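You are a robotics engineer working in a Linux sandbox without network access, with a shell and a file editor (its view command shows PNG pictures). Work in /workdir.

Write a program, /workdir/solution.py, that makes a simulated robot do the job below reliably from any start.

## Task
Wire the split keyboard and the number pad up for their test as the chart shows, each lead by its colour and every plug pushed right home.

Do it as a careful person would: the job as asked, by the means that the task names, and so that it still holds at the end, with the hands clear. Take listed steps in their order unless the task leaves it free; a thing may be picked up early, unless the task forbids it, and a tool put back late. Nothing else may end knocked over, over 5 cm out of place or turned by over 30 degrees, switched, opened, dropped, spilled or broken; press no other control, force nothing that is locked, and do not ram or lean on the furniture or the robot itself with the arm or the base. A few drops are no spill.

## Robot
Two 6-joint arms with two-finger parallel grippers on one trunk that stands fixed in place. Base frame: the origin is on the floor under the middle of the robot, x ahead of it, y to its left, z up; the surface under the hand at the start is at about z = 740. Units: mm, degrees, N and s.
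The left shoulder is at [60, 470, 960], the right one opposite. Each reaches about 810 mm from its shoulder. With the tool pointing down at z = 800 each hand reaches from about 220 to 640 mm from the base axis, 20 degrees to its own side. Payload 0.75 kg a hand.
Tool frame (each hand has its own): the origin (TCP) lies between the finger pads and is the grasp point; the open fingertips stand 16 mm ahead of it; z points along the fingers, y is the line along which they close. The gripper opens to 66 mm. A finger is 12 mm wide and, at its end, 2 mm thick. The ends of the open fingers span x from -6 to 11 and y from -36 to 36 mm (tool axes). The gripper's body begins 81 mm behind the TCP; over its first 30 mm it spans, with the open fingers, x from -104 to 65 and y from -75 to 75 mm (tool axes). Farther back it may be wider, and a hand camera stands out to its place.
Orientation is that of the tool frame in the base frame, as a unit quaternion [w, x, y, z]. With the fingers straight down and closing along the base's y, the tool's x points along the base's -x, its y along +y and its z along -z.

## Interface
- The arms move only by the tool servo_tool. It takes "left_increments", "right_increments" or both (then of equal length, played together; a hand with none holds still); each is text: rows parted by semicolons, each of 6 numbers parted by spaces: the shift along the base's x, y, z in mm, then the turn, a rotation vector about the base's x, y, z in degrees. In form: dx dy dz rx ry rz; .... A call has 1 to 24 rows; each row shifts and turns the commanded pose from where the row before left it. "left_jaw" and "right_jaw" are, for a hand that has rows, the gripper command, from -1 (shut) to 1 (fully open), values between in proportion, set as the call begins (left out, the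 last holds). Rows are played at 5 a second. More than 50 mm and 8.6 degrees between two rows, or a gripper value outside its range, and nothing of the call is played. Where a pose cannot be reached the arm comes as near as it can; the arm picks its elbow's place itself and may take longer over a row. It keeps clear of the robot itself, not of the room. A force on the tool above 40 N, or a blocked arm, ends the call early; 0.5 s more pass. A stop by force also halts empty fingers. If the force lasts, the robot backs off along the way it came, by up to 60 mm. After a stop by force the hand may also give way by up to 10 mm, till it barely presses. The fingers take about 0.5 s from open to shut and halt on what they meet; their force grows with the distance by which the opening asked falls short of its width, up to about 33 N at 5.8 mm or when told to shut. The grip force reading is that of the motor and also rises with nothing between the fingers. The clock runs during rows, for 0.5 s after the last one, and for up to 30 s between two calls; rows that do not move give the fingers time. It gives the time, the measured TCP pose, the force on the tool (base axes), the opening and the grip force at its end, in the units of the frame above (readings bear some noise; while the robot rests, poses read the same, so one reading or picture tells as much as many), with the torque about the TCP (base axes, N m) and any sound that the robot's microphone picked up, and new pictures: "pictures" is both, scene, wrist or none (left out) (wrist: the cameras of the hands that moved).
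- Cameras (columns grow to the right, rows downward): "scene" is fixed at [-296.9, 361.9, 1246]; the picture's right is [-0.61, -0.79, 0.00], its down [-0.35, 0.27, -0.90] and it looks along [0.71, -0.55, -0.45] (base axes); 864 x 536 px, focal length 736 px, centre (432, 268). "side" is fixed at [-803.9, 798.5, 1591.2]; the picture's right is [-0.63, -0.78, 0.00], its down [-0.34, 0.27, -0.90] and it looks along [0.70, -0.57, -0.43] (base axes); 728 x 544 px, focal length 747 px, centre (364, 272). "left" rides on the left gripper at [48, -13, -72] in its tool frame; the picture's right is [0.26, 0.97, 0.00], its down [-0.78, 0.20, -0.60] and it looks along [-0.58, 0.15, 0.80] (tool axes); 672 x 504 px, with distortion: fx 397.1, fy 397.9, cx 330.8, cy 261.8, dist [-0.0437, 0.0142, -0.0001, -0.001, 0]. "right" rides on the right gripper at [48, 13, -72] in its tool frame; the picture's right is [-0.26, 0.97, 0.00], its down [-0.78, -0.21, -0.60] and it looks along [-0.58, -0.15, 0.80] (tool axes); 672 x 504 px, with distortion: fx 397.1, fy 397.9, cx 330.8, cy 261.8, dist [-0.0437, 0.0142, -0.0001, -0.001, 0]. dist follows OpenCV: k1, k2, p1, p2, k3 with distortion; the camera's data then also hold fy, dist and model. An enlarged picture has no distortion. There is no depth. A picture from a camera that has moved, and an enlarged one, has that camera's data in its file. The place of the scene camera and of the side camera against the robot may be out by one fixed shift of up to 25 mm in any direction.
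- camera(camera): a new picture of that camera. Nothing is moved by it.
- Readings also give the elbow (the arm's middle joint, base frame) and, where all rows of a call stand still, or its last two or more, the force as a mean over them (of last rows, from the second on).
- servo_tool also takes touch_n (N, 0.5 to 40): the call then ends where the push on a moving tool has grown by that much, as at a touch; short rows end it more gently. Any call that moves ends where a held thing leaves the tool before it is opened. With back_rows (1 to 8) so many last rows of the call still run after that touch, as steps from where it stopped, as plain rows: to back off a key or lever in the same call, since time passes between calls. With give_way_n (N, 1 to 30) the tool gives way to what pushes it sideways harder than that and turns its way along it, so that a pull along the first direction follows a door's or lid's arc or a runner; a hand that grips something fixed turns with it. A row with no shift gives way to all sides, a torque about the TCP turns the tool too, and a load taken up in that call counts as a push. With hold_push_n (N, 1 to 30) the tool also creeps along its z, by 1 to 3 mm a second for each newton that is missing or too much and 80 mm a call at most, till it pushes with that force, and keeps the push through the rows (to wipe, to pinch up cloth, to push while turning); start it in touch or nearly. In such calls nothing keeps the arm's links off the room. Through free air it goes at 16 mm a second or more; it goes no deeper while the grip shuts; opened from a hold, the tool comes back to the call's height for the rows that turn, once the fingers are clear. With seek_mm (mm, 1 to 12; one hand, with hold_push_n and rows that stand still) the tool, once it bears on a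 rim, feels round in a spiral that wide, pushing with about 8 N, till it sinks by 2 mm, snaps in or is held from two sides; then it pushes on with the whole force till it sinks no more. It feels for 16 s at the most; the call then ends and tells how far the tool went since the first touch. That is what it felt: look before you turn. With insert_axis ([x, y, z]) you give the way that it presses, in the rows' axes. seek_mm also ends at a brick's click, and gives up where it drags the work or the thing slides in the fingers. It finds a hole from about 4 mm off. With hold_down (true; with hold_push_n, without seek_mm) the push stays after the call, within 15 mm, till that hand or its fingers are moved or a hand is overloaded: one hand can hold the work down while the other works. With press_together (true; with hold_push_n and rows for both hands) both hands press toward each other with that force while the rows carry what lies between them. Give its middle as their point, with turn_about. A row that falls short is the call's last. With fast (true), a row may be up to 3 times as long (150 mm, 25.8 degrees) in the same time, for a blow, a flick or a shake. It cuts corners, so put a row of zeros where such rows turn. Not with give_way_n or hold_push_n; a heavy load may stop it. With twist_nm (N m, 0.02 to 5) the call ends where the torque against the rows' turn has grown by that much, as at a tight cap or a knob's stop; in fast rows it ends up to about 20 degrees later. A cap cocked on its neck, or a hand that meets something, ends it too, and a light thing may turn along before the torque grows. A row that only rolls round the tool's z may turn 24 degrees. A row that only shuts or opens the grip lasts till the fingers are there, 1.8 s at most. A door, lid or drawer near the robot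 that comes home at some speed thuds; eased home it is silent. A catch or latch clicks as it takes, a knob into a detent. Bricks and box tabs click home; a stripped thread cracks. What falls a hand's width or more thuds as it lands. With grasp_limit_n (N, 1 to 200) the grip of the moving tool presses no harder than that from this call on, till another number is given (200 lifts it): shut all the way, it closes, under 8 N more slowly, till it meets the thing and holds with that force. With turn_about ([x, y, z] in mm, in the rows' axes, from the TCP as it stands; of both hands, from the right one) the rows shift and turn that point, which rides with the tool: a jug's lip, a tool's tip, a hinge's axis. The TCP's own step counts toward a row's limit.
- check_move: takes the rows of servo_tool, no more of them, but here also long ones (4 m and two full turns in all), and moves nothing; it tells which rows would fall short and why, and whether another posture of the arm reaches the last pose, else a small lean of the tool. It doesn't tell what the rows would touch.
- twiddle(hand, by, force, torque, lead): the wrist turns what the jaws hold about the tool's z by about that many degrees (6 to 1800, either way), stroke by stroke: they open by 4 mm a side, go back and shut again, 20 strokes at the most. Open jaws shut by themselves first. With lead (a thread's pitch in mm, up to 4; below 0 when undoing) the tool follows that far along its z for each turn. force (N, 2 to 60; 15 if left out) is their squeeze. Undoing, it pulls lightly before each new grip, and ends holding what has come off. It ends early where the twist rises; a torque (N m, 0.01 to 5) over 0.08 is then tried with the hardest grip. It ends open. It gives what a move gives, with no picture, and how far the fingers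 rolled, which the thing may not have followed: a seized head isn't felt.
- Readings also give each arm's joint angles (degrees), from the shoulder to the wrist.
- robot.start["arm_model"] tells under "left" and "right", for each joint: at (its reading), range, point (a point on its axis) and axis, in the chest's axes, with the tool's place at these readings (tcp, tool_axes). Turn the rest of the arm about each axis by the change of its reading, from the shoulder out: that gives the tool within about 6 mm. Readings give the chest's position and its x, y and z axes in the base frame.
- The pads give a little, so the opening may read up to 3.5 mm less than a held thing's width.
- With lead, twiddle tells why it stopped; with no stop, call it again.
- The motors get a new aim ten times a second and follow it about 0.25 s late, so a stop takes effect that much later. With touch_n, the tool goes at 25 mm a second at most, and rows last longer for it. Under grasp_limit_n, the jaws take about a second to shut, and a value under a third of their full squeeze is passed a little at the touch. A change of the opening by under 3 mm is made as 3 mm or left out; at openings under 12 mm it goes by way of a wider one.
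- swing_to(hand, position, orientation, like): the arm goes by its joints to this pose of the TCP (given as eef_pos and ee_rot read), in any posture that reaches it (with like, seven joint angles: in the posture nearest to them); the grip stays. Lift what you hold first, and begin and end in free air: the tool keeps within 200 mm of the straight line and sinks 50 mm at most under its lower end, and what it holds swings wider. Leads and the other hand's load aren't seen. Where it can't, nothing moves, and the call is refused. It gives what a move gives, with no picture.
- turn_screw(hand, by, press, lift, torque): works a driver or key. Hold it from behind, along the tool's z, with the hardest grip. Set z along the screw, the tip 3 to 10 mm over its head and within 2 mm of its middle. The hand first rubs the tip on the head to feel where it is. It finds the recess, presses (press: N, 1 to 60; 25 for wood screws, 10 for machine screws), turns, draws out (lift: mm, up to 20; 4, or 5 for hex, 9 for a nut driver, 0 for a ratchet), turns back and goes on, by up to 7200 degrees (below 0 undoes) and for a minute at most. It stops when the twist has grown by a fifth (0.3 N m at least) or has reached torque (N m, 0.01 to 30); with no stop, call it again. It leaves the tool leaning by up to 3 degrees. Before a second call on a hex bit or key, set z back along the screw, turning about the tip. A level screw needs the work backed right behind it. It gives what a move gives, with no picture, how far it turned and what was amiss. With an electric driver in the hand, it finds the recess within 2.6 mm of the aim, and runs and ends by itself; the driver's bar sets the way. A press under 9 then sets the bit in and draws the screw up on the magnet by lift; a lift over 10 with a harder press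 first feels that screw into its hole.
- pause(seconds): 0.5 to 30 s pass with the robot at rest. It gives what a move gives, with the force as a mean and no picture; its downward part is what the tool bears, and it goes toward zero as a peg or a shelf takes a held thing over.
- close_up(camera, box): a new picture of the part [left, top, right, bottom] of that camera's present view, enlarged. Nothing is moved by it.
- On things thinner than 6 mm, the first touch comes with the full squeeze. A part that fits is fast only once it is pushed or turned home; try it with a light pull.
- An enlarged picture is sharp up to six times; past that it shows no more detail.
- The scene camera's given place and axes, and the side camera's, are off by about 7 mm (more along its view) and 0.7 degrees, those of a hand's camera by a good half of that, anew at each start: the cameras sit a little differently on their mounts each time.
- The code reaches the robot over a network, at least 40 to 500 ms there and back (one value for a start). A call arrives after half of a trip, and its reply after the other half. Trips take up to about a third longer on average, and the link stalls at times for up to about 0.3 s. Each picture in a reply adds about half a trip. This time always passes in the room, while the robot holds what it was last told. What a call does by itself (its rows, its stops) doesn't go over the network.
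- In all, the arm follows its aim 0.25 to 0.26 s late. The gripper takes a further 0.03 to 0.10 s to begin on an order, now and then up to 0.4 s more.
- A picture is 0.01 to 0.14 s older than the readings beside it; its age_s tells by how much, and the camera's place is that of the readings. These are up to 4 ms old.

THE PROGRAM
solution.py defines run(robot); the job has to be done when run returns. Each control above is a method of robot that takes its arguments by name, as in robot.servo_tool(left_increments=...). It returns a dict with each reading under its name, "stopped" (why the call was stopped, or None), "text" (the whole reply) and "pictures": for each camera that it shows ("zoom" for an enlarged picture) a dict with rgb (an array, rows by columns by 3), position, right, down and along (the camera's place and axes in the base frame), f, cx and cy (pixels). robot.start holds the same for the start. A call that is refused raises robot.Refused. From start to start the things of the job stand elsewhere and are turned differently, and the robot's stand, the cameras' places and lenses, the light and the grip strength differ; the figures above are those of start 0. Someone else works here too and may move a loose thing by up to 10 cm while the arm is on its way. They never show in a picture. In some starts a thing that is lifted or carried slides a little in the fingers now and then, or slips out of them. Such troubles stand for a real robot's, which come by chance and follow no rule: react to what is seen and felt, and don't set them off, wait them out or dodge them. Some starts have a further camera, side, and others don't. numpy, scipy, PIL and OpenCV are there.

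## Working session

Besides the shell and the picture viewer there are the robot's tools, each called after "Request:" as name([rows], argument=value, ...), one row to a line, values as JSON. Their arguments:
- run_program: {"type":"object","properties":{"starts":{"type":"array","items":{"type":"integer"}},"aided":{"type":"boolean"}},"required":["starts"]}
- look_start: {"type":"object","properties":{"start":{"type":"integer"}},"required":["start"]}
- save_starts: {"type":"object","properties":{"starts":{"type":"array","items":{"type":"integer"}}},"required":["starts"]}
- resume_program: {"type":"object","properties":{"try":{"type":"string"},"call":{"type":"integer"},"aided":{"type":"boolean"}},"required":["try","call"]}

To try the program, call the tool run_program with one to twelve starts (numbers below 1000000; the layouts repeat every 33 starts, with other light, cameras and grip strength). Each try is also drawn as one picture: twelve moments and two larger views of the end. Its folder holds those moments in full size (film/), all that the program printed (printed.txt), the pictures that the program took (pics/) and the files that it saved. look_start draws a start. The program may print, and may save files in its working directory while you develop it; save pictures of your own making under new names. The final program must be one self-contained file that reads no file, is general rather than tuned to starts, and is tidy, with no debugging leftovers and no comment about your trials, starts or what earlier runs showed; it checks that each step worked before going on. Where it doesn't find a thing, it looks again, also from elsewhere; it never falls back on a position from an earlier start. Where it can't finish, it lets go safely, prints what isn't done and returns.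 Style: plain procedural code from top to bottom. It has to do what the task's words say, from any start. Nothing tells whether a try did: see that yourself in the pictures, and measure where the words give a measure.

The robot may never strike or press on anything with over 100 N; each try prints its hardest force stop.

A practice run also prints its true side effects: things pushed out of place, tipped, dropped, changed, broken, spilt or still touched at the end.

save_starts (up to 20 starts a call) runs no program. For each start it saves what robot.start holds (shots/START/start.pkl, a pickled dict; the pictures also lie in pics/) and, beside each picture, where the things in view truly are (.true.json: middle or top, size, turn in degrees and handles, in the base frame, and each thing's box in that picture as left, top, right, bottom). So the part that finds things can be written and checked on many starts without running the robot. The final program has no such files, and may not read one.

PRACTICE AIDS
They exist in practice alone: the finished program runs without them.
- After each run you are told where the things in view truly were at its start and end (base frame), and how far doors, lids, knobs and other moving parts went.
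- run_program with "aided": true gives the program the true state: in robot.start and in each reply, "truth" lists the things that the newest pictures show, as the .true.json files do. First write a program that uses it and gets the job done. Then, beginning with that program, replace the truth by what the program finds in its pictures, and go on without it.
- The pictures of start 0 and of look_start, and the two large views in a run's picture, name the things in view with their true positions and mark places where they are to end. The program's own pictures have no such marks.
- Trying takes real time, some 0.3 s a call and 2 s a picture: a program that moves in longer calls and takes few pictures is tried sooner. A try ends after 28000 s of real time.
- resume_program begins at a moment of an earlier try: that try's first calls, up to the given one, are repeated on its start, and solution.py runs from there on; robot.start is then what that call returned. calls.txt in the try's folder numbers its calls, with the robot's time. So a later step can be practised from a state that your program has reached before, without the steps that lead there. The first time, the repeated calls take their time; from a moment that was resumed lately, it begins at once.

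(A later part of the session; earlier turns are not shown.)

```bash
cd /workdir/dev; cat devices.py; cat job.py
```

```text
from motion import *  # DEV

# ---------------------------------------------------------------- the devices

ROW = {'right half': (-8, 452, 0), 'left half': (0, 305, 0), 'number pad': (-8, 178, 0),
       'tester': (0, 0, 0), 'microphone': (0, -167, 0), 'supply': (0, -270, 0)}  # roughly where the faces stand, from the tester's
BENCH = np.array([(-250, -420), (0, 580)])  # the corners of the table before the devices, likewise; a wall stands along its right end
SOCKET_HEIGHT = 780.0
PARK = {'left': (280, 330, 1000), 'right': (280, -470, 1000)}
CARRY = 825.0  # a height of the hand at which it clears the leads and the plugs that are in


def fly(arm, target, opening=None):
    """Takes the empty hand to a pose in free air, over all that lies between."""
    start = arm['pose']
    level = max(900.0, min(start[2, 3], target[2, 3]))
    near = norm(start[:2, 3] - target[:2, 3]) < 110 and abs(heading(start) - heading(target)) < 30
    over = [moved(pose, (0, max(0, arm['wall'] + 140 - pose[1, 3]), max(0, level - pose[2, 3]))) for pose in (start, target)]
    return go(arm, *[pose for pose, end in zip(over, (start, target)) if not near and norm(pose - end) > 5], target, opening=opening)


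def take_arm(job, side):
    """Gives the arm of this side, with the other one out of its way."""
    other = job['arms']['right' if side == 'left' else 'left']
    if norm(other['pose'][:3, 3] - PARK[other['side']]) > 30:
        fly(other, hand_pose(PARK[other['side']]))
    return job['arms'][side]


def calibrate(arm):
    """Finds where the camera sits on the hand, from the fingertips in the mean of some pictures of the table."""
    pictures = []
    for step in range(6):
        x, y, z = PARK[arm['side']]
        fly(arm, hand_pose((x + 20 * step, y - np.sign(y) * 50 * step, z - 20), 0, -15), OPEN)
        pictures.append(look(arm)['soft'])
        if step > 0:
            mount, quality = fit_mount({**arm['view'], 'soft': np.mean(pictures, 0), 'pose': arm['stated mount']}, arm['width'])
            say('mount', arm['side'], six(mount, arm['stated mount']), quality)  # DEV
            if quality > 0.93 - 0.06 * step:
                arm['mount'] = mount
                return


def viewpoint(point, tilt):
    """The hand's pose for a look at a point of a face, such that the fingers hide only what is above it."""
    return hand_pose(point + (-30 - tilt, 0, 110 - tilt), 0, tilt)


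def serving(job, point):
    """The arm and the tilt of its hand for work on a point near the faces: an arm that is stretched out is hard to steer."""
    def merit(choice):
        side, tilt = choice
        bend = min(elbow_bend(job['arms'][side], pose) for pose in (hand_pose(point + (-20, 0, 10), 0, tilt), viewpoint(point, tilt)))
        return min(bend, 70) - 0.4 * tilt + 8 * (side == 'left' and bend > 0)

    return max(itertools.product(PARK, (20, 25, 30)), key=merit)


def find_row(job):
    """Finds the tester, and from it roughly where the other devices stand. Tells whether it was found."""
    arm = take_arm(job, 'right')
    for x, y in itertools.product((280, 350, 220), (-260, -330, -190)):
        fly(arm, hand_pose((x, y, 920), 0, 10), OPEN)
        face, quality = seek_face(look(arm), face_marks('tester'), frame(origin=(x + 200, y, SOCKET_HEIGHT)), (110, 70, 40))
        say('tester', six(face), quality)  # DEV
        job['places'] = {'tester': arm['pose'][:3, 3] - place(inverse(face), arm['pose'][:3, 3])}
        if quality > 0.5 and find_face(job, arm, 'tester', 0, 20):
            job['places'] = {device: job['places']['tester'] + shift for device, shift in ROW.items()}
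            arm['wall'] = job['places']['tester'][1] + BENCH[0][1]
            return True
    return False


def find_face(job, arm, device, across, tilt):
    """Looks at a device from before a point of its face. Gives the view from there and the face's pose, or None."""
    marks = face_marks(device)
    for back, spread in (((0, 0, 0), (35, 35, 25)), ((-70, 0, 40), (90, 110, 40)), ((-40, 50, 20), (80, 80, 30))):
        for _ in range(3):
            guess = frame(origin=job['places'][device])
            fly(arm, viewpoint(place(guess, on_face(across, 0)) + back, tilt), OPEN)
            view = look_square(arm, guess[0, 3] + 100)
            face, quality = seek_face(view, marks, guess, spread)
            say('survey', device, six(face), quality)  # DEV
            jot(view, 'face', pose=face, centres=[m['centre'] for m in marks])  # DEV
            if quality < 0.55:
                break
            job['places'][device] = face[:3, 3]
            if not any(back) and norm(face[:3, 3] - guess[:3, 3]) < 22:
                return view, face
            back, spread = (0, 0, 0), (20, 20, 20)
    return None


def push_to_rail(job, device):
    """Slides a keyboard back against the rail of its tray, which is to take the push on its plugs."""
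    side, tilt = serving(job, job['places'][device])
    arm, tilt = take_arm(job, side), max(tilt, 25)
    if find_face(job, arm, device, 0, tilt) is None:
        return
    hand, force = hand_pose((0, 0, 0), 0, tilt), 7
    hand = moved(hand, job['places'][device] + (0, 0, 3) - place(hand, TOE))
    go(arm, moved(hand, (-25, 0, 10)), moved(hand, (-12, 0, 0)), opening=44)
    go(arm, hand, stride=6, free=False)
    slid = arm['pose'][0, 3] - hand[0, 3]
    for _ in range(20):
        lift = (force > 15) * force / 4  # its front feet may hang over the edge of the tray
        stopped = go(arm, moved(hand, (slid + 2, 0, 0)), stride=6, push=(force, 0, lift), free=False)['stopped']
        last, slid = slid, arm['pose'][0, 3] - hand[0, 3]
        say('rail', force, arm['pose'][:3, 3] - hand[:3, 3])  # DEV
        force = force + 4 if slid < last + 2 else min(force, 11)
        if stopped or force > (23 if job['places'][device][0] + slid < job['places']['tester'][0] - 8 else 15):
            break
    say('pushed', device, slid, arm['pose'][:3, 3] - hand[:3, 3])  # DEV
    job['places'][device] = job['places'][device] + (slid, 0, 0)
    go(arm, moved(hand, (slid - 12, 0, 0)), moved(hand, (slid - 50, 0, 70)))


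def mouth_of(socket):
    return moved(socket['face'], on_face(socket['across'], 0))


def shows_mouth(socket, found):
    return any(norm(mark['centre'] - on_face(socket['across'], 0)) < 1 for mark, _ in found)


def survey(job, socket):
    """Looks at a socket with the empty hand that is to serve it, and notes its pose and the look of the face around it."""
    device, marks = socket['device'], face_marks(socket['device'])
    side, tilt = serving(job, job['places'][device] + on_face(socket['across'], 0))
    arm = take_arm(job, side)
    seen = find_face(job, arm, device, socket['across'], tilt)
    if seen is None:
        return False
    view, face = seen
    views = [look(arm, place(face, on_face(socket['across'], 0)), 2.3), view]
    face = fit_face(views, face, marks, (2, 1.5, 1), 0.55, np.r_[10, 10, 10, np.radians([0.7, 0.5, 3])], frame(origin=face[:3, 3]))[0]
    socket.update(side=side, tilt=tilt, face=face, patches=face_patches(views, face, marks))
    say('socket', device, socket['label'], side, tilt, six(socket['face']), len(socket['patches']), ' '.join('%s%.1f' % (m[0][0], norm(m[2])) for m in D['misses']), true(device))  # DEV
    for v in views: jot(v, 'face', pose=face, centres=[m['centre'] for m in marks])  # DEV
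    return True


def face_again(arm, socket):
    """Looks at a surveyed socket and fits its face anew. Gives the enlarged view and whether the mouth is seen empty, or None."""
    fly(arm, viewpoint(mouth_of(socket)[:3, 3], socket['tilt']), OPEN)
    untwist(arm)
    views, expected = [look(arm, mouth_of(socket)[:3, 3], 2.3), look(arm)], level_frame(socket['face'])
    start = vote(views[1], expected, socket['patches'], (15, 15), 3)[0]
    face, found, shown = fit_face(views, start, socket['patches'], (4, 1.5, 1), 0.7, np.r_[8, 5, 5, np.radians([0.7, 0.5, 2])], expected)
    say('again', socket['device'], socket['label'], six(face, socket['face']), len(found), shown, true(socket['device']))  # DEV
    for v in views: jot(v, 'face', pose=face, centres=[m['centre'] for m, _ in found])  # DEV
    if len(found) < max(3, 0.3 * shown):
        return None
    socket['face'] = face
    return views[0], shows_mouth(socket, found)


def gap_at(socket, view):
    """How far the plug in a socket stands out from home, or None if none is seen there."""
    mouth, length = mouth_of(socket), PINS[socket['kind']][0]
    fits = [fit_plug(view, socket['kind'], socket['colour'], mouth @ frame(origin=(-out, 0, 0)),
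                     np.r_[4, np.r_[0.3, 0.3, np.radians([0.5, 1, 1])] * (1 + 2 * out / length)])
            for out in np.arange(0, length, 3)]
    pose, quality = max(fits, key=lambda fit: fit[1] * (norm(gap(mouth, fit[0])[1:3]) < 2.5))
    jot(view, 'plug', kind=socket['kind'], colour=socket['colour'], pose=pose, quality=quality)  # DEV
    say('gap', socket['kind'], six(pose, mouth), quality, [(round(float(q), 2), six(p, mouth)[:3].round(1)) for p, q in fits[:3]])  # DEV
    return -gap(mouth, pose)[0] if quality > 0.35 and norm(gap(mouth, pose)[1:3]) < 2.5 else None
from table import *  # DEV

# ---------------------------------------------------------------- plugging in

FEEL = 4.5  # the push with which a pin feels for a mouth


def see_held(arm, plug):
    """Fits the plug in the fingers anew. Gives the enlarged view, or None if the plug isn't there."""
    if not holds(arm, plug):
        return None
    view, held = look(arm, place(arm['pose'], PINCH - (8, 0, 0)), 1.9), plug['held']
    square = frame(turn([0, np.arctan2(held[2, 0], -held[0, 0]), 0]) @ DOWN, held[:3, 3] * (1, 0, 1))
    doubt = np.r_[3, 0.6, 2, np.radians([2, 5, 1.5])]
    pose, quality = fit_plug(view, plug['kind'], plug['colour'], view['hand'] @ square, doubt)
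    jot(view, 'plug', kind=plug['kind'], colour=plug['colour'], pose=pose, quality=quality, hidden=True)  # DEV
    plug['held'] = inverse(view['hand']) @ pose
    say('held', six(plug['held'], frame(DOWN)) * [-1, 1, -1, 1, 1, 1], quality)  # DEV
    return view if quality > 0.4 else None


def pin_tip(plug):
    return plug['held'] @ frame(origin=(PINS[plug['kind']][0], 0, 0))


def hand_for(plug, socket, tip):
    """The hand's pose that holds the plug in line with a socket, its tip at this point from the mouth."""
    return mouth_of(socket) @ frame(origin=tip) @ inverse(pin_tip(plug))


def tip_at(arm, plug, socket):
    """Where the tip of the held plug is, from the mouth of a socket."""
    return gap(mouth_of(socket), arm['pose'] @ pin_tip(plug))[:3]


def stand_for(arm):
    """Where a plug's tip is held, from a socket, so that the mouth shows between the fingers."""
    return np.array([-18, 0.57 * arm['mount'][1, 3], 0])


def see_both(arm, plug, socket, doubt):
    """Holds the plug before its socket and fits both anew, the face within a doubt of its depth. Tells whether both were seen."""
    for aside in (0, 4, -4):
        go(arm, hand_for(plug, socket, stand_for(arm) + (0, aside, 0)), stride=10)
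        view = see_held(arm, plug)
        if view is None:
            return False
        parts = [place(view['hand'] @ plug['held'], part) for part in plug_parts(plug['kind'])]
        views = [hiding(each, parts, 0.3) for each in (view, look(arm))]
        face, found, shown = fit_face(views, socket['face'], socket['patches'], (6, 3, 1.5, 1), 0.7,
                                      np.r_[doubt, 4, 4, np.radians([0.3] * 3)])
        for v in views: jot(v, 'face', pose=face, centres=[m['centre'] for m, _ in found])  # DEV
        say('face', six(face, socket['face']), shown, len(found), ''.join(m['name'][0] for m, _ in found), max([norm(m[2]) for m in D['misses']]), true(socket['device']))  # DEV
        if len(found) > 2 or shows_mouth(socket, found):
            socket['face'] = face
            return True
    return False


def touch_face(arm, plug, socket):
    """Touches the face with the pin, beside the mouth, and corrects its depth along the camera's line of sight."""
    sight = mouth_of(socket)[:3, 3] - (arm['pose'] @ arm['mount'])[:3, 3]
    beside = np.array([0, np.sign(stand_for(arm)[1]) * (8 + MOUTHS[plug['kind']][1] / 2), 0])
    go(arm, hand_for(plug, socket, beside + (2, 0, 0)), stride=6, free=False)
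    go(arm, hand_for(plug, socket, beside + (tip_at(arm, plug, socket)[0] + 0.6, 0, 0)), push=(FEEL, 0, 0), stride=4, free=False)
    tip = tip_at(arm, plug, socket)
    say('touch', tip, tip - beside, arm['force'])  # DEV
    socket['face'] = moved(socket['face'], sight / sight[0] * tip[0])


def enter(arm, plug, socket):
    """Feels the pin into the mouth with a light push, from one place after another. Tells whether it went in."""
    for spot in np.array([(0, 0, 0.4), (0, 0, 1.4), (0, 0, -0.6), (0, 1.1, 0.7), (0, -1.1, 0.1)]):
        settle(arm, hand_for(plug, socket, spot - (2.5, 0, 0)), (1.3, 0.6, 0.6), 3, pin_tip(plug)[:3, 3], stride=6)
        say('ready', spot, tip_at(arm, plug, socket))  # DEV
        go(arm, hand_for(plug, socket, spot + (0.7, 0, 0)), stride=3, free=False)
        drift = np.zeros(3)
        for step in range(6):
            tip = tip_at(arm, plug, socket)
            say('feel', step, tip, arm['force'])  # DEV
            if tip[0] > (1.4 if step < 3 else 0.5) or arm['snapped']:
                return True
            if step < 5:
                drift += 0.3 * np.clip(tip - spot, -2, 2) * (0, 1, 1)
                go(arm, hand_for(plug, socket, spot - drift + (0.6, 0, 0)), push=(FEEL * (tip[0] > -1.2 or step > 0), 0, 0), free=False)
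    return False


def push_home(arm, plug, socket):
    """Pushes the plug in along its axis, harder and harder, rocks it if it sticks, and pushes once more when it has snapped."""
    length, force, tip = PINS[plug['kind']][0], 5, tip_at(arm, plug, socket)
    axis = (tip - np.clip(tip, -1.2, 1.2)) * (0, 1, 1)
    rocks = [(0, 0, 0), (0, 0, 2), (0, 0, -2), (0, 2, 0), (0, -2, 0)]
    for _ in range(25):
        home, ahead = arm['snapped'], np.clip(length - 1 - tip[0], 1, 6 if force < 10 else 1)
        stopped = go(arm, hand_for(plug, socket, axis + rocks[0] + (tip[0] + ahead, 0, 0)), push=(force, 0, 0), stride=5, free=False)['stopped']
        before, tip = tip, tip_at(arm, plug, socket)
        say('push', force, rocks[0], tip, arm['snapped'], arm['force'], 'STOPPED' if stopped else '')  # DEV
        if not arm['snapped'] and (tip[0] < before[0] + 2.5 or tip[0] > length - 2):
            if force < 26 and len(rocks) == 5 and not stopped:
                force += 7
            else:
                force -= 4 * bool(stopped)
                rocks.pop(0)
        if home or not rocks or not holds(arm, plug) or (force > 19 and tip[0] < 1.8):
            break


def insert(arm, plug, socket):
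    """Brings the held plug to its socket and pushes it in. Tells whether it is in, home or not."""
    arm['snapped'] = False
    if see_held(arm, plug) is None:
        return False
    start, hand = arm['pose'], hand_for(plug, socket, stand_for(arm))
    go(arm, moved(start, (min(0, hand[0, 3] - 40 - start[0, 3]), 0, 0)), moved(hand, (-40, 0, CARRY - hand[2, 3])),
       moved(hand, (-12, 0, 12)), stride=25)
    if not see_both(arm, plug, socket, 3):
        return False
    for _ in range(3):
        touch_face(arm, plug, socket)
        if not see_both(arm, plug, socket, 0.1):
            return False
        if enter(arm, plug, socket):
            push_home(arm, plug, socket)
        tip = tip_at(arm, plug, socket)
        say('TRY', plug['kind'], socket['device'], arm['side'], socket['tilt'], 'home', arm['snapped'], tip)  # DEV
        if not arm['snapped']: look(arm, place(arm['pose'], PINCH - (8, 0, 0)), 1.9); say('true', true(socket['device']), true(plug['colour'] + ' ' + plug['kind'] + ' plug'))  # DEV
        if arm['snapped'] or tip[0] > PINS[plug['kind']][0] / 2 + 1:
            return True
        inside = arm['pose']
        go(arm, hand_for(plug, socket, tip * (0, 1, 1) - (4, 0, 0)), stride=6, free=False)
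        if not see_both(arm, plug, socket, 3):
            if tip[0] > 2:  # the pin sticks, and the keyboard has come along
                go(arm, inside, stride=6, push=(8, 0, 0), free=False)
            return tip[0] > 2
    return False


def push_again(arm, socket, out):
    """Takes hold of a plug that stands out of its socket by so much, and pushes it home. Tells whether it snapped."""
    kind, hand = socket['kind'], hand_pose((0, 0, 0), 0, socket['tilt'])
    plug = {'kind': kind, 'colour': socket['colour'], 'grip': {'behind': HOLD, 'width': BODIES[kind][0]},
            'held': inverse(moved(hand, (-HOLD, 0, -1) - place(hand, PINCH)))}
    hand = hand_for(plug, socket, (PINS[kind][0] - out, 0, 0))
    settle(arm, backed(hand, 0, 20), 1.5, 2, opening=BODIES[kind][0] + 13)
    settle(arm, hand, 1, 2, stride=6)
    play(arm, [arm['aim']] * 4, 0)
    arm['snapped'] = False
    if see_held(arm, plug):
        push_home(arm, plug, socket)
    say('PUSH AGAIN', out, arm['snapped'])  # DEV
    let_go(arm, BODIES[kind][0])
    return arm['snapped']


# ---------------------------------------------------------------- the job

CHART = [('white', 'tester', 'MIC'), ('white', 'microphone', 'OUT'), ('black', 'tester', 'POWER'), ('black', 'supply', 'OUT'),
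         ('red', 'right half', 'LINK'), ('red', 'left half', 'LINK'), ('yellow', 'number pad', 'USB'), ('yellow', 'tester', 'PAD'),
         ('blue', 'left half', 'USB'), ('blue', 'tester', 'KEYS')]  # the two ends of each lead, the left one first


def working_order(job, sockets):
    """The sockets in an order in which the leads that are in cover as few free plugs as may be, and no lead is pushed far."""
    leads = list(zip(sockets[::2], sockets[1::2]))

    def cover(lead, later):
        left, right = (mouth_of(socket)[:2, 3] for socket in lead)
        angles = np.linspace(0, np.pi, 40)[:, None]
        loop = (left + right) / 2 + np.cos(angles) * (left - right) / 2 - np.sin(angles) ** 0.5 * (130 + norm(left - right) / 4, 0)
        plugs = [middle_of(socket['plug']['pose'])[:2] for socket in later if socket['plug']]
        return sum(max(0, 1 - norm(loop - plug, axis=1).min() / 45)
                   + sum(6 * max(0, 1 - norm(end - (25, 0) - plug) / 75) for end in (left, right)) for plug in plugs)

    def push(socket):
        outward = np.sign(mouth_of(socket)[1, 3] - mouth_of(mate_of(job, socket))[1, 3])
        return outward * (socket['plug']['pose'][1, 3] - mouth_of(socket)[1, 3]) if socket['plug'] else np.inf

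    costs = np.array([[cover(lead, later) for later in leads] for lead in leads])
    order = min(itertools.permutations(range(len(leads))), key=lambda order: sum(costs[pair] for pair in itertools.combinations(order, 2)))
    say('ORDER', [leads[k][0]['colour'] for k in order], costs)  # DEV
    return [socket for k in order for socket in sorted(leads[k], key=push)]


def check_socket(job, socket):
    """Looks at a socket, notes whether a plug is in it and home, and pushes on one that stands out. Tells whether it was seen."""
    seen = face_again(take_arm(job, socket['side']), socket)
    if seen is None and survey(job, socket):
        seen = face_again(job['arms'][socket['side']], socket)
    if seen is None:
        return False
    view, empty = seen
    out = None if empty else gap_at(socket, view)
    if out is None:
        socket['filled'] = socket['home'] = socket['home'] and not empty
    else:
        socket['filled'] = True
        socket['home'] = (socket['home'] and out < 2) or push_again(job['arms'][socket['side']], socket, out) or out < 1
    return True


def fetch(job, socket):
    """Finds a socket's plug, frees it if need be, and takes it up with the hand that serves the socket. Gives the plug, or None."""
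    missed, sweeps = [], itertools.cycle((34, 48, 62))
    for _ in range(9):
        plug = find_plug(job, socket)
        if plug is None:
            return None
        say('PLUG', plug['colour'], plug['kind'], six(plug['pose']), socket['device'], 'room', row_line(job, plug['pose'][1, 3]) - middle_of(plug['pose'])[0])  # DEV
        grip = min((make_grip(plug, behind, socket['tilt']) for behind in (HOLD, 13, 21)), key=lambda grip: round(grip['squeeze'] / 3))
        if not missed and can_take(job, socket['side'], plug['kind'], plug['pose'], grip):
            if pick_up(job, socket['side'], socket, grip):
                return plug
            missed.append(grip['behind'])
        elif len(missed) > 3 or not move_plug(job, socket, missed):
            sweep(job, socket, next(sweeps))
            missed.clear()
    return None


def plug_in(job, socket):
    """Sees to it that a socket has its plug home. Tells whether anything had to be done."""
    for attempt in range(4):
        if not check_socket(job, socket) or socket['home'] or attempt == 3:
            return attempt > 0
        if socket['filled']:
            continue
        arm, plug = job['arms'][socket['side']], fetch(job, socket)
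        if plug is None:
            return True
        socket['filled'], socket['home'] = insert(arm, plug, socket), arm['snapped']
        if socket['filled'] or not holds(arm, plug):
            let_go(arm, plug['grip']['width'])
        else:
            go(arm, backed(arm['pose'], 15, 0), backed(arm['pose'], 40, CARRY - arm['pose'][2, 3]), stride=15)
            put_down(arm, plug, next(free_places(job, socket), plug['pose']))
            if 'screws' in FACES[socket['device']]:
                push_to_rail(job, socket['device'])


def prepare(job):
    """Finds the devices, their sockets and the plugs. Gives the sockets that can be served, in the order to serve them in."""
    for arm in job['arms'].values():
        calibrate(arm)
    if not find_row(job):
        return []
    for device in FACES:
        if 'screws' in FACES[device]:
            push_to_rail(job, device)
        for socket in sorted(job['sockets'], key=lambda socket: socket['across']):
            if socket['device'] == device:
                survey(job, socket)
    sockets = [socket for socket in job['sockets'] if 'face' in socket and 'face' in mate_of(job, socket)]
    for stand in STANDS[4::-1]:
        overview(job, sockets, *stand)
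    for socket in sorted(sockets, key=lambda socket: -max(socket['hints'], key=lambda hint: hint[0], default=(0, (0, 0)))[1][1]):
        find_plug(job, socket)
    return working_order(job, sockets)


def run(robot):
    robot = Spy(robot)  # DEV
    job = {'arms': {side: make_arm(robot, side) for side in PARK}, 'chance': np.random.default_rng(0), 'sockets': []}
    for colour, device, label in CHART:
        kind, across = FACES[device]['sockets'][label]
        job['sockets'].append({'colour': colour, 'device': device, 'label': label, 'kind': kind, 'across': across,
                               'filled': False, 'home': False, 'plug': None, 'hints': []})
    job = restore(robot) or job  # DEV
    order = prepare(job) if 'order' not in job else job['order']  # DEV-ALT order = prepare(job)
    job['order'] = order = wanted(order)  # DEV
    for _ in range(4):
        busy = False
        for socket in order:
            if job.get('at') not in (None, (socket['colour'], socket['device'])): continue  # DEV
            job['at'] = (socket['colour'], socket['device']); checkpoint(socket['colour'] + ' ' + socket['device'], job); job['at'] = None  # DEV
            busy |= plug_in(job, socket)
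            say('RESULT', socket['colour'], socket['device'], socket['home'])  # DEV
            if D['calls'] > 1300: break  # DEV
        if not busy:
            break
    for side, arm in job['arms'].items():
        fly(arm, hand_pose(PARK[side]), OPEN)
    for socket in job['sockets']:
        if not socket['home']:
            print('Not done: the %(colour)s lead is not in the %(label)s socket of the %(device)s.' % socket)
```

```bash
cd /workdir/dev; cat table.py; cat hooks.py; cat d11.py
```

```text
from devices import *  # DEV

# ---------------------------------------------------------------- finding the plugs on the table

STANDS = list(itertools.product((-10, -24, 0), (460, 300, 120, -60, -240)))  # for overviews: the hand's tilt, its y from the tester's


def bench(job):
    """The corners of the table before the devices."""
    return job['places']['tester'][:2] + BENCH


def middle_of(pose):
    return place(pose, MIDDLE)


def row_line(job, y):
    """How far ahead the devices' faces stand at this place along the row."""
    places = np.array(sorted(job['places'].values(), key=lambda point: point[1]))
    return np.interp(y, places[:, 1], places[:, 0])


def mate_of(job, socket):
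    return next(other for other in job['sockets'] if other['colour'] == socket['colour'] and other is not socket)


def spots_near(job, view, socket, point, radius):
    """Where plugs of a socket's colour seem to lie within a radius of a point: (score, pose), the best first."""
    low, high = np.clip(point[:2] + np.outer((-1, 1), (1, 1)) * (radius + 60), *(bench(job) + [(-50, 0), (70, 50)]))
    spots = spot_plugs(view, socket['kind'], socket['colour'], np.int32(low), np.int32(high))
    return [(score, pose) for score, pose in spots if norm(middle_of(pose)[:2] - point[:2]) < radius]


def best_fit(view, colour, kinds, guesses):
    """The plug that the view bears out best, of these kinds and near one of these poses, or None."""
    doubt = np.r_[10, 10, 10, np.radians([3, 3, 10])]
    fits = [(*fit_plug(view, kind, colour, guess, doubt), kind) for kind in sorted(kinds) for guess in guesses]
    pose, quality, kind = max(fits, key=lambda fit: fit[1])
    jot(view, 'plug', kind=kind, colour=colour, pose=pose, quality=quality)  # DEV
    say('   fit', colour, kind, six(pose), quality, sorted([round(float(f[1]), 2) for f in fits])[::-1][1:])  # DEV
    return {'colour': colour, 'kind': kind, 'pose': pose} if quality > 0.48 else None


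def over(job, point, side):
    """Takes a hand, if it can the one of this side, to where its camera looks down on a point of the table. Gives its arm."""
    point = (min(point[0], row_line(job, point[1]) - 45), max(point[1], job['arms']['right']['wall'] + 100), 885)
    poses = [backed(hand_pose(point, yaw, tilt), back, 0)
             for tilt, back in ((-15, 5), (0, 15), (15, 45), (30, 90)) for yaw in (0, 45, -45)]
    if not can_reach(job['arms'][side], poses[3]):
        side = 'left' if point[1] > 0 else 'right'
    arm = take_arm(job, side)
    fly(arm, next((pose for pose in poses if can_reach(arm, pose)), poses[-3]), OPEN)
    return arm


def look_down_on(job, socket, point, radius):
    """Looks from above for a socket's plug near a point. Gives the plug, with the clutter around it, or None."""
    arm, mate = over(job, point, socket['side']), mate_of(job, socket)
    view = look(arm)
    spots = spots_near(job, view, socket, point, radius)
    say('down on', socket['colour'], point, radius, [(round(float(s), 2), np.int32(middle_of(p)[:2] - point[:2])) for s, p in spots])  # DEV
    for score, guess in spots[:3]:
        middle = middle_of(guess)
        if mate['filled'] and norm(middle[:2] - mouth_of(mate)[:2, 3]) < 75 and abs((heading(guess) + 90) % 180 - 90) < 20:
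            continue
        if not mate['filled'] and mate['plug'] and norm(middle - middle_of(mate['plug']['pose'])) < 45:
            continue
        if norm(middle[:2] - point[:2]) > 55:
            socket['hints'].append((1 + score, middle, 50))
            continue
        near, kinds = look(arm, middle, 2.5), {socket['kind'], socket['kind'] if mate['filled'] else mate['kind']}
        plug = best_fit(near, socket['colour'], kinds, (guess, guess @ frame(turn([0, 0, np.pi]), 2 * MIDDLE)))
        if plug and plug['kind'] == socket['kind']:
            return {**plug, 'clutter': clutter_around(plug, [near, view])}
    return None


def overview(job, sockets, tilt, y):
    """Looks at a part of the table from high up, and notes for these sockets where their plugs may lie."""
    centre = job['places']['tester'] + (-200, y, 0)
    arm = take_arm(job, 'left' if centre[1] > 0 else 'right')
    fly(arm, hand_pose((max(centre[0], 230), centre[1], 1000), 0, tilt), OPEN)
    view = look(arm)
    for socket in sockets:
        outward = np.sign(mouth_of(socket)[1, 3] - mouth_of(mate_of(job, socket))[1, 3])
        for score, pose in spots_near(job, view, socket, centre + (80, 0, 0), 260)[:4]:
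            beyond = outward * (pose[1, 3] - mouth_of(socket)[1, 3])
            socket['hints'].append((score + np.clip(beyond + 90, -200, 0) / 400, middle_of(pose), 55))
            jot(view, 'points', points=[middle_of(pose)])  # DEV
    say('overview', tilt, y, [[(round(float(h[0]), 2), *np.int32(h[1][:2])) for h in s['hints']] for s in sockets][:1])  # DEV


def find_plug(job, socket):
    """Looks for a socket's free plug: where it was last seen, and then all over the table. Gives the plug, or None."""
    last, socket['plug'] = socket['plug'], None
    expected = (last['pose'] if last else mouth_of(socket))[1, 3] - job['places']['tester'][1]
    stands = sorted(STANDS, key=lambda stand: abs(stand[1] - expected) + 8 * abs(stand[0] + 10))
    hints, tried = socket['hints'], []
    if last:
        hints.append((2, middle_of(last['pose']), 130))
    while not socket['plug'] and len(tried) < 12 and (hints or stands):
        hints.sort(key=lambda hint: hint[0])
        if stands and (not hints or hints[-1][0] < 0.3 + 0.02 * len(stands)):
            overview(job, [socket], *stands.pop(0))
            continue
        _, point, radius = hints.pop()
        if all(norm(point - other) > 25 for other in tried):
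            tried.append(point)
            socket['plug'] = look_down_on(job, socket, point, radius)
    hints.clear()
    return socket['plug']


# ---------------------------------------------------------------- taking plugs up and laying them down
# A grip: how far behind its shoulder a plug is held, the hand's tilt, its lean to the side, whether it is turned
# about, and the room between the plug and each open finger.

HOLD = 17.0  # how far behind its shoulder a plug is best held


def clutter_points(plug):
    return place(level_frame(plug['pose']), np.c_[plug['clutter'], np.zeros(len(plug['clutter']))])


def make_grip(plug, behind, tilt, lean=0, turned=0):
    """A grip whose open fingers keep inside the clutter around the plug; 'squeeze' tells how tight that is."""
    width = BODIES[plug['kind']][0] if behind < BODY + 5 else CORD + 1
    along, across = plug['clutter'].T
    gaps = [sign * across[(abs(along + behind) < 7) & (sign * across > width / 2 + 3 * (behind > BODY))] - width / 2 for sign in (1, -1)]
    gaps = np.array([np.sort(np.r_[each, np.full(9, 99)])[8] for each in gaps])
    left, right = np.clip(gaps - 2, 3, 6.5)
    return {'behind': behind, 'tilt': tilt, 'lean': lean, 'turned': turned, 'width': width,
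            'opening': width + left + right, 'aside': (left - right) / 2, 'squeeze': np.clip(9 - gaps, 0, 6).sum()}


def backed(hand, back, up):
    """The hand drawn back and up, square to the line along which its fingers close."""
    ahead = np.cross(hand[:3, 1], (0, 0, 1))
    return moved(hand, (up * np.cross(ahead, hand[:3, 1]) - back * ahead) / norm(ahead))


def grasp_pose(kind, pose, grip):
    """The hand's pose for a grip on a plug that lies at this pose, with the open fingertips just down on the table."""
    hand = hand_pose((0, 0, 0), heading(pose) + grip['turned'], grip['tilt'], grip['lean'])
    hand = moved(hand, place(level_frame(pose), (-grip['behind'], grip['aside'], 0)) - place(hand, PINCH))
    lowest = place(hand, np.vstack(both_fingers(FINGER[:4], grip['opening'])))[:, 2].min()
    return backed(hand, 0, middle_of(pose)[2] - BODIES[kind][1] / 2 - lowest)


def can_take(job, side, kind, pose, grip):
    """Whether a hand can come down on a plug with this grip, clear of the devices and of the plugs that are in."""
    hand = grasp_pose(kind, pose, grip)
    x, y, z = place(hand, np.vstack(both_fingers(FINGER, grip['opening']) + [GRIPPER, CAMERA])).T
    room = row_line(job, y) - x - 5
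    for socket in job['sockets']:
        if socket['filled']:
            room -= 42 * ((abs(y - mouth_of(socket)[1, 3]) < 24) & (z > TABLE + 15))
    return room[z < TABLE + 85].min() > 0 and all(can_reach(job['arms'][side], backed(hand, *way)) for way in ((0, 0), (15, 32), (0, 70)))


def look_close(job, arm, socket, hand):
    """Looks at a socket's plug from a pose of the hand just over it and fits it anew. Tells whether it still lies there."""
    plug = socket['plug']
    fly(arm, hand, 45)
    view = look(arm, middle_of(plug['pose']), 1.6)
    guesses = [moved(plug['pose'], middle_of(pose) - middle_of(plug['pose']))
               for _, pose in spots_near(job, view, socket, middle_of(plug['pose']), 35)[:2]]
    for farther in (0, -0.06, 0.06):
        seen = best_fit(view, plug['colour'], {plug['kind']},
                        [moved(pose, farther * (middle_of(pose) - view['pose'][:3, 3])) for pose in guesses + [plug['pose']]])
        if seen:
            plug.update(seen)
            return True
    return False


def let_go(arm, width):
    """Eases the push off, opens the fingers just enough and takes them away upward."""
    hand = arm['pose']
    go(arm, hand, free=False)
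    play(arm, [arm['aim']] * 2, width + 12)
    go(arm, backed(hand, 2, 20), backed(hand, 20, 75), stride=20)


def holds(arm, plug):
    return plug['grip']['width'] - 3.5 < arm['width'] < plug['grip']['width'] + (0.5 if plug['grip']['behind'] < BODY else 1.5)


def pick_up(job, side, socket, grip):
    """Takes a socket's plug off the table and lifts it. Tells whether it is in the fingers."""
    arm, plug = take_arm(job, side), socket['plug']
    say('PICK', side, {k: round(float(v), 1) for k, v in grip.items()})  # DEV
    plug['grip'] = grip
    if not look_close(job, arm, socket, backed(grasp_pose(plug['kind'], plug['pose'], {**grip, 'behind': min(grip['behind'], 25)}), 15, 32)):
        return False
    hand = grasp_pose(plug['kind'], plug['pose'], grip)
    settle(arm, backed(hand, 0, 17), 1.5, 2, opening=grip['opening'])
    go(arm, backed(hand, 0, -1), stride=6, free=False)
    say('down', six(arm['pose'], hand))  # DEV
    go(arm, moved(arm['pose'], (0, 0, 0.4)), free=False)
    play(arm, [arm['aim']] * 4, 0)
    plug['held'] = inverse(arm['pose']) @ plug['pose']
    say('gripped', arm['width'], holds(arm, plug), six(plug['held'], frame(DOWN)) * [-1, 1, -1, 1, 1, 1])  # DEV
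    if not holds(arm, plug):
        let_go(arm, grip['opening'] - 10)
        return False
    along, across = plug['clutter'].T
    beside = (along > 5 - grip['behind']) & (along < PINS[plug['kind']][0]) & (abs(across) < BODIES[plug['kind']][0] / 2 + 4)
    if min(np.sum(beside & (across > 0)), np.sum(beside & (across < 0))) > 12:
        hand = moved(hand, plug['pose'][:3, 0] * (along[beside].min() - PINS[plug['kind']][0]) * (1, 1, 0) + (0, 0, 2))
        say('BACK OUT')  # DEV
        go(arm, hand, stride=10, free=False)
    go(arm, backed(hand, 0, CARRY - hand[2, 3] if grip['behind'] < BODY else 35), stride=20)
    return holds(arm, plug)


def put_down(arm, plug, pose):
    """Lays the held plug on the table, placed and turned as the pose is."""
    hand = grasp_pose(plug['kind'], pose, {**plug['grip'], 'lean': 0, 'aside': 0})
    go(arm, moved(hand, (0, 0, arm['pose'][2, 3] - hand[2, 3])), moved(hand, (0, 0, 16)), stride=25)
    for height in (9, 4, -1, -6, -11, -16):
        if go(arm, moved(hand, (0, 0, height)), stride=6, free=False)['stopped'] or arm['pose'][2, 3] > hand[2, 3] + height + 2.5:
            break
    say('put', height, arm['pose'][:3, 3] - hand[:3, 3])  # DEV
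    go(arm, moved(arm['pose'], (0, 0, 1.5)), free=False)
    let_go(arm, plug['grip']['width'])
    plug['pose'] = pose


def free_places(job, socket):
    """Places on the table where the hand that serves a socket could take its plug, the best first."""
    plug, (low, high) = socket['plug'], bench(job)
    clutter = clutter_points(plug)[::4]
    grip = make_grip({**plug, 'clutter': np.zeros((0, 2))}, HOLD, socket['tilt'])
    old, goal, ranked = middle_of(plug['pose']), mouth_of(socket)[:3, 3] - (120, 0, 0), []
    for x, y, most in itertools.product(np.arange(280, high[0] - 50, 15), np.arange(low[1] + 120, high[1] - 50, 20), (90, 45)):
        new = frame(turn([0, 0, np.radians(np.clip(heading(plug['pose']), -most, most))]), (x, y, old[2])) @ frame(origin=-MIDDLE)
        way = norm(middle_of(new) - old)
        around = place(inverse(new), clutter)
        crowd = np.sum((abs(around[:, 0] + 12) < 32) & (abs(around[:, 1]) < 24))
        if way > 25:
            ranked.append((way + 0.6 * norm(middle_of(new) - goal) + 20 * np.sqrt(crowd) + (90 - most) / 2 + 15 * job['chance'].random(), new))
    for _, new in sorted(ranked, key=lambda entry: entry[0])[:400]:
        away = np.sign(new[1, 3] - job['arms'][socket['side']]['pivots'][0, 1])
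        if all(can_take(job, socket['side'], plug['kind'], moved(new, shift), grip) for shift in ((-15, 0, 0), (15, 30 * away, 0))):
            yield new


def move_plug(job, socket, missed):
    """Lays a socket's plug on a free place where the hand that serves the socket can take it. Tells whether any hand got at it."""
    plug, ways = socket['plug'], []
    for behind, tilt, lean, turned in itertools.product((HOLD, 9, 24, 39, 47), (20, 5, 30, -10), (0, 8, -8, 15, -15), (0, 180)):
        grip = make_grip(plug, behind, tilt, lean, turned)
        cost = grip['squeeze'] + abs(lean) / 3 + abs(tilt - 20) / 20 + turned / 60 + abs(behind - HOLD) / 10
        cost += sum(8 * (abs(behind - other) < 10) for other in missed) + len(missed) * job['chance'].random()
        ways += [(cost + (side != socket['side']), side, grip) for side in PARK]
    ways = (way for way in sorted(ways, key=lambda way: way[0]) if can_take(job, way[1], plug['kind'], plug['pose'], way[2]))
    ways = list(itertools.islice(ways, 12))
    for new in itertools.islice(free_places(job, socket), 60 if ways else 0):
        for _, side, grip in ways:
            if can_take(job, side, plug['kind'], new, {**grip, 'lean': 0}):
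                say('MOVE to', six(new))  # DEV
                if pick_up(job, side, socket, grip):
                    put_down(job['arms'][side], plug, new)
                    missed.clear()
                else:
                    missed.append(grip['behind'])
                return True
    return False


def sweep(job, socket, behind):
    """Sweeps a plug that no hand can take toward the middle of the table, with the shut fingertips set down beside its cord."""
    plug, spot = socket['plug'], place(socket['plug']['pose'], (-behind, 0, 0))
    room = row_line(job, spot[1]) - spot[0]
    way, corner, tilts, length = (-1, HEEL, (40, 32, 25), 70 - room) if room < spot[0] - 230 else (1, TOE, (-15, -25, -32), 280 - spot[0])
    others = clutter_points(plug) - middle_of(plug['pose'])
    free = np.sort(np.r_[way * others[(abs(others[:, 1]) < 22) & (way * others[:, 0] > 12), 0], np.full(9, 200)])[8] - 20
    length = max(np.clip(free, length - 24, length), 25)

    def hand_at(tilt):
        hand = hand_pose((0, 0, 0), 0, tilt)
        return moved(hand, place(plug['pose'], (-behind, 0, 0)) - place(hand, corner) - (7 * way, 0, BODIES[plug['kind']][1] / 2))

    options = [(side, tilt) for tilt in tilts for side in (('left', 'right') if spot[1] > 0 else ('right', 'left'))]
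    side, tilt = next(((side, tilt) for side, tilt in options
                       if all(can_reach(job['arms'][side], moved(hand_at(tilt), (shift * way, 0, 0))) for shift in (-8, length + 7))), options[-2])
    say('SWEEP', side, tilt, way, 'room', room, 'length', length)  # DEV
    arm = take_arm(job, side)
    look_close(job, arm, socket, moved(hand_at(tilt), middle_of(plug['pose']) - spot + (min(0, 45 * way), 0, 45)))
    hand = hand_at(tilt)
    settle(arm, moved(hand, (14 * way, 0, 20)), 1.5, 2, opening=0)
    go(arm, moved(hand, (0, 0, 17)), stride=6, free=False)
    hand[0, 3] += way * max(0, way * (arm['pose'][0, 3] - hand[0, 3]) - 1)
    go(arm, hand, stride=6, free=False)
    say('set down', arm['pose'][:3, 3] - hand_at(tilt)[:3, 3])  # DEV
    hand[2, 3] = arm['pose'][2, 3] + 0.5
    go(arm, moved(hand, (way * (length + 4), 0, 0)), stride=10, free=False)
    go(arm, moved(hand, (way * length, 0, 15)), moved(hand, (way * length, 0, 90)))
    plug['pose'] = moved(plug['pose'], (way * length, 0, 0))
"""Development hooks: logging, picture keeping, checkpoints."""
import sys, os, time, pickle, cv2, numpy as np
np.set_printoptions(precision=2, suppress=True, linewidth=200)
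D = {'calls': 0, 'views': 0, 'out': None, 't0': time.time(), 'truth': {}, 'moves': []}
def say(*a):
    if D['out'] is None: D['out'] = open('out.txt', 'w', buffering=1)
    print(*[('%.2f' % x if isinstance(x, (float, np.floating)) else x) for x in a], file=D['out'])
def six(T, ref=None):
    from scipy.spatial.transform import Rotation
    if ref is not None: T = np.linalg.inv(ref) @ T
    return np.r_[T[:3, 3], np.degrees(Rotation.from_matrix(T[:3, :3]).as_rotvec())]
def trace_move(arm, reply, options, rows):
    extra = [l for l in reply['text'].split('\n') if not l.startswith(('time', 'left_', 'right_', 'chest', 'left joints', 'right joints'))]
    extra = [l[:90] for l in extra if not l.startswith('stops so far')]; opt = {k: v for k, v in options.items() if 'increments' not in k and 'jaw' not in k}
    say('    #%d %s' % (D['calls'], arm['side'][0]), rows, 'at', arm['pose'][:3, 3], 'aim', arm['aim'][:3, 3] - arm['pose'][:3, 3], 'F', np.round(arm['force']), 'w', arm['width'], opt or '', *extra, 't%.0f/%.0f' % (reply['time'], time.time() - D['t0']))
    D['moves'].append((D['calls'], arm['side'], arm['pose'], arm['aim'], arm['joints'], arm['force']))
def trace_view(arm, view):
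    os.makedirs('v', exist_ok=True)
    n = view['n'] = D['calls']
    cv2.imwrite('v/%04d.png' % n, view['rgb'][:, :, ::-1].astype(np.uint8), [cv2.IMWRITE_PNG_COMPRESSION, 1])
    meta = {k: v for k, v in view.items() if k not in ('rgb', 'soft', 'grey', 'clear')}
    meta.update(side=arm['side'], width=arm['width'], joints=arm['joints'], truth=D.get('last truth'))
    pickle.dump(meta, open('v/%04d.pkl' % n, 'wb'))
def jot(view, tag, **data):
    with open('marks.pkl', 'ab') as f: pickle.dump((view.get('n'), tag, data), f)
class Spy:
    def __init__(s, robot): s.robot = robot; s.start = robot.start; s.Refused = robot.Refused
    def __getattr__(s, name):
        if name.startswith('__'): raise AttributeError(name)
        f = getattr(s.robot, name)
        def call(**k):
            D['calls'] += 1
            r = f(**k)
            if r.get('truth'): D['last truth'] = r['truth']
            return r
        return call
    def __reduce__(s): return (int, (0,))
def checkpoint(name, state):
    pickle.dump((state, D['calls']), open('cp_%04d_%s.pkl' % (D['calls'], name.replace(' ', '_')), 'wb'))
    say('CHECKPOINT', D['calls'], name)
def restore(robot):
    """If this is a resumed try, the checkpoint whose readings match."""
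    import glob
    if robot.start['time'] < 1: return None
    want = open('/workdir/tmp/resume.txt').read().split()
    start = os.getcwd().split('_start')[-1]
    path = [p for p in want if '_start%s/' % start in p][0]
    state, D['calls'] = pickle.load(open(path, 'rb'))
    for arm in state['arms'].values(): arm['robot'] = robot
    say('RESUMED', path)
    return state
def true(name):
    t = [x for x in (D.get('last truth') or []) if all(w in x['name'] for w in name.split())]
    return 'T' + ' '.join('%s/%s/%s' % (np.round(x.get('centre', x.get('top')), 1).tolist(), x.get('yaw'), x.get('tilt', '')) for x in t[:2]) if t else ''
def wanted(order):
    only = open('/workdir/tmp/only.txt').read().split()
    return [s for s in order if not only or any(w in s['device'] for w in only)]

def trace_go(arm, before, joints, change, push, free, reply):
    import motion
    aim = motion.joints_for(arm, arm['aim'], arm['joints'])[0]
    with open('moves.pkl', 'ab') as f:
        pickle.dump(dict(n=D['calls'], side=arm['side'], before=before, want=joints, change=change, got=arm['joints'], aim=aim, push=push, free=free,
                         stopped=reply['stopped'], sag=arm['sag'], slack=arm['slack'], pose=arm['pose'], force=arm['force'], width=arm['width'],
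                         torque=reply[arm['side'] + '_ft_torque']), f)
import sys; a=sys.argv[1:]; sys.argv=sys.argv[:1]; sys.path.insert(0,'/workdir/dev')
from d10 import *
from view import load
PRIOR=np.radians([0.7,0.5,0.7,3,2,3])
def fit(arm,edges):
    off=np.zeros(6)
    for width in np.radians([5,3,2,1.2,0.8,0.5,0.5,0.4]):
        rows=[]
        for joints,normals,lengths in edges:
            pose,slope=pose_for(arm,joints+off); n=normals@pose[:3,:3].T; k=abs(n).argmin(1); m=n[np.arange(len(n)),k]
            w=np.sqrt(lengths/100)/np.radians(1)/(1+(m/width)**2)
            rows.append(np.c_[np.cross(n,np.eye(3)[k])@slope[3:],m]*w[:,None])
        rows=np.vstack(rows+[np.c_[np.eye(6),off]/PRIOR[:,None]])
        off=off-np.linalg.lstsq(rows[:,:6],rows[:,6])[0]
    return off
for run in a:
    run=run.replace('_','_start'); D_=data(run); last={}
    for n,tag,d in marks(run):
        if tag=='face' and n<100: last[n]=d
    for side,rows in D_.items():
        arm=make_arm(types.SimpleNamespace(start=s),side); E=[]; F=[]
        for n,d in last.items():
            v=load(run,n)
            if v['side']!=side or v['focal'][0]>500: continue
            nr,l=straight_edges(v,d['pose'][0,3]+100); E.append((v['joints'],nr@v['hand'][:3,:3],l)); F.append((v['joints'],inverse(v['hand'])@d['pose'],len(d['centres'])))
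        off=fit(arm,E)
        f=least_squares(lambda x:resid(arm,rows,np.r_[np.degrees(off),np.zeros(6),x]).ravel(),np.zeros(3),loss='soft_l1')
        R=resid(arm,rows,np.r_[np.degrees(off),np.zeros(6),f.x])
        print(run,side,np.degrees(off).round(1),'first',np.degrees(fit(arm,E[:1])).round(1),'plugs rms pos %.1f rot %.1f'%(np.sqrt((R[:,:3]**2).sum(1).mean()),np.sqrt((R[:,3:]**2).sum(1).mean())/0.7),f.x.round(1))
        print('     ',' '.join('%d%s'%(k,np.degrees(turn_vector((pose_for(arm,q+off)[0]@T)[:3,:3])).round(1)) for q,T,k in F).replace('  ',' '))
```

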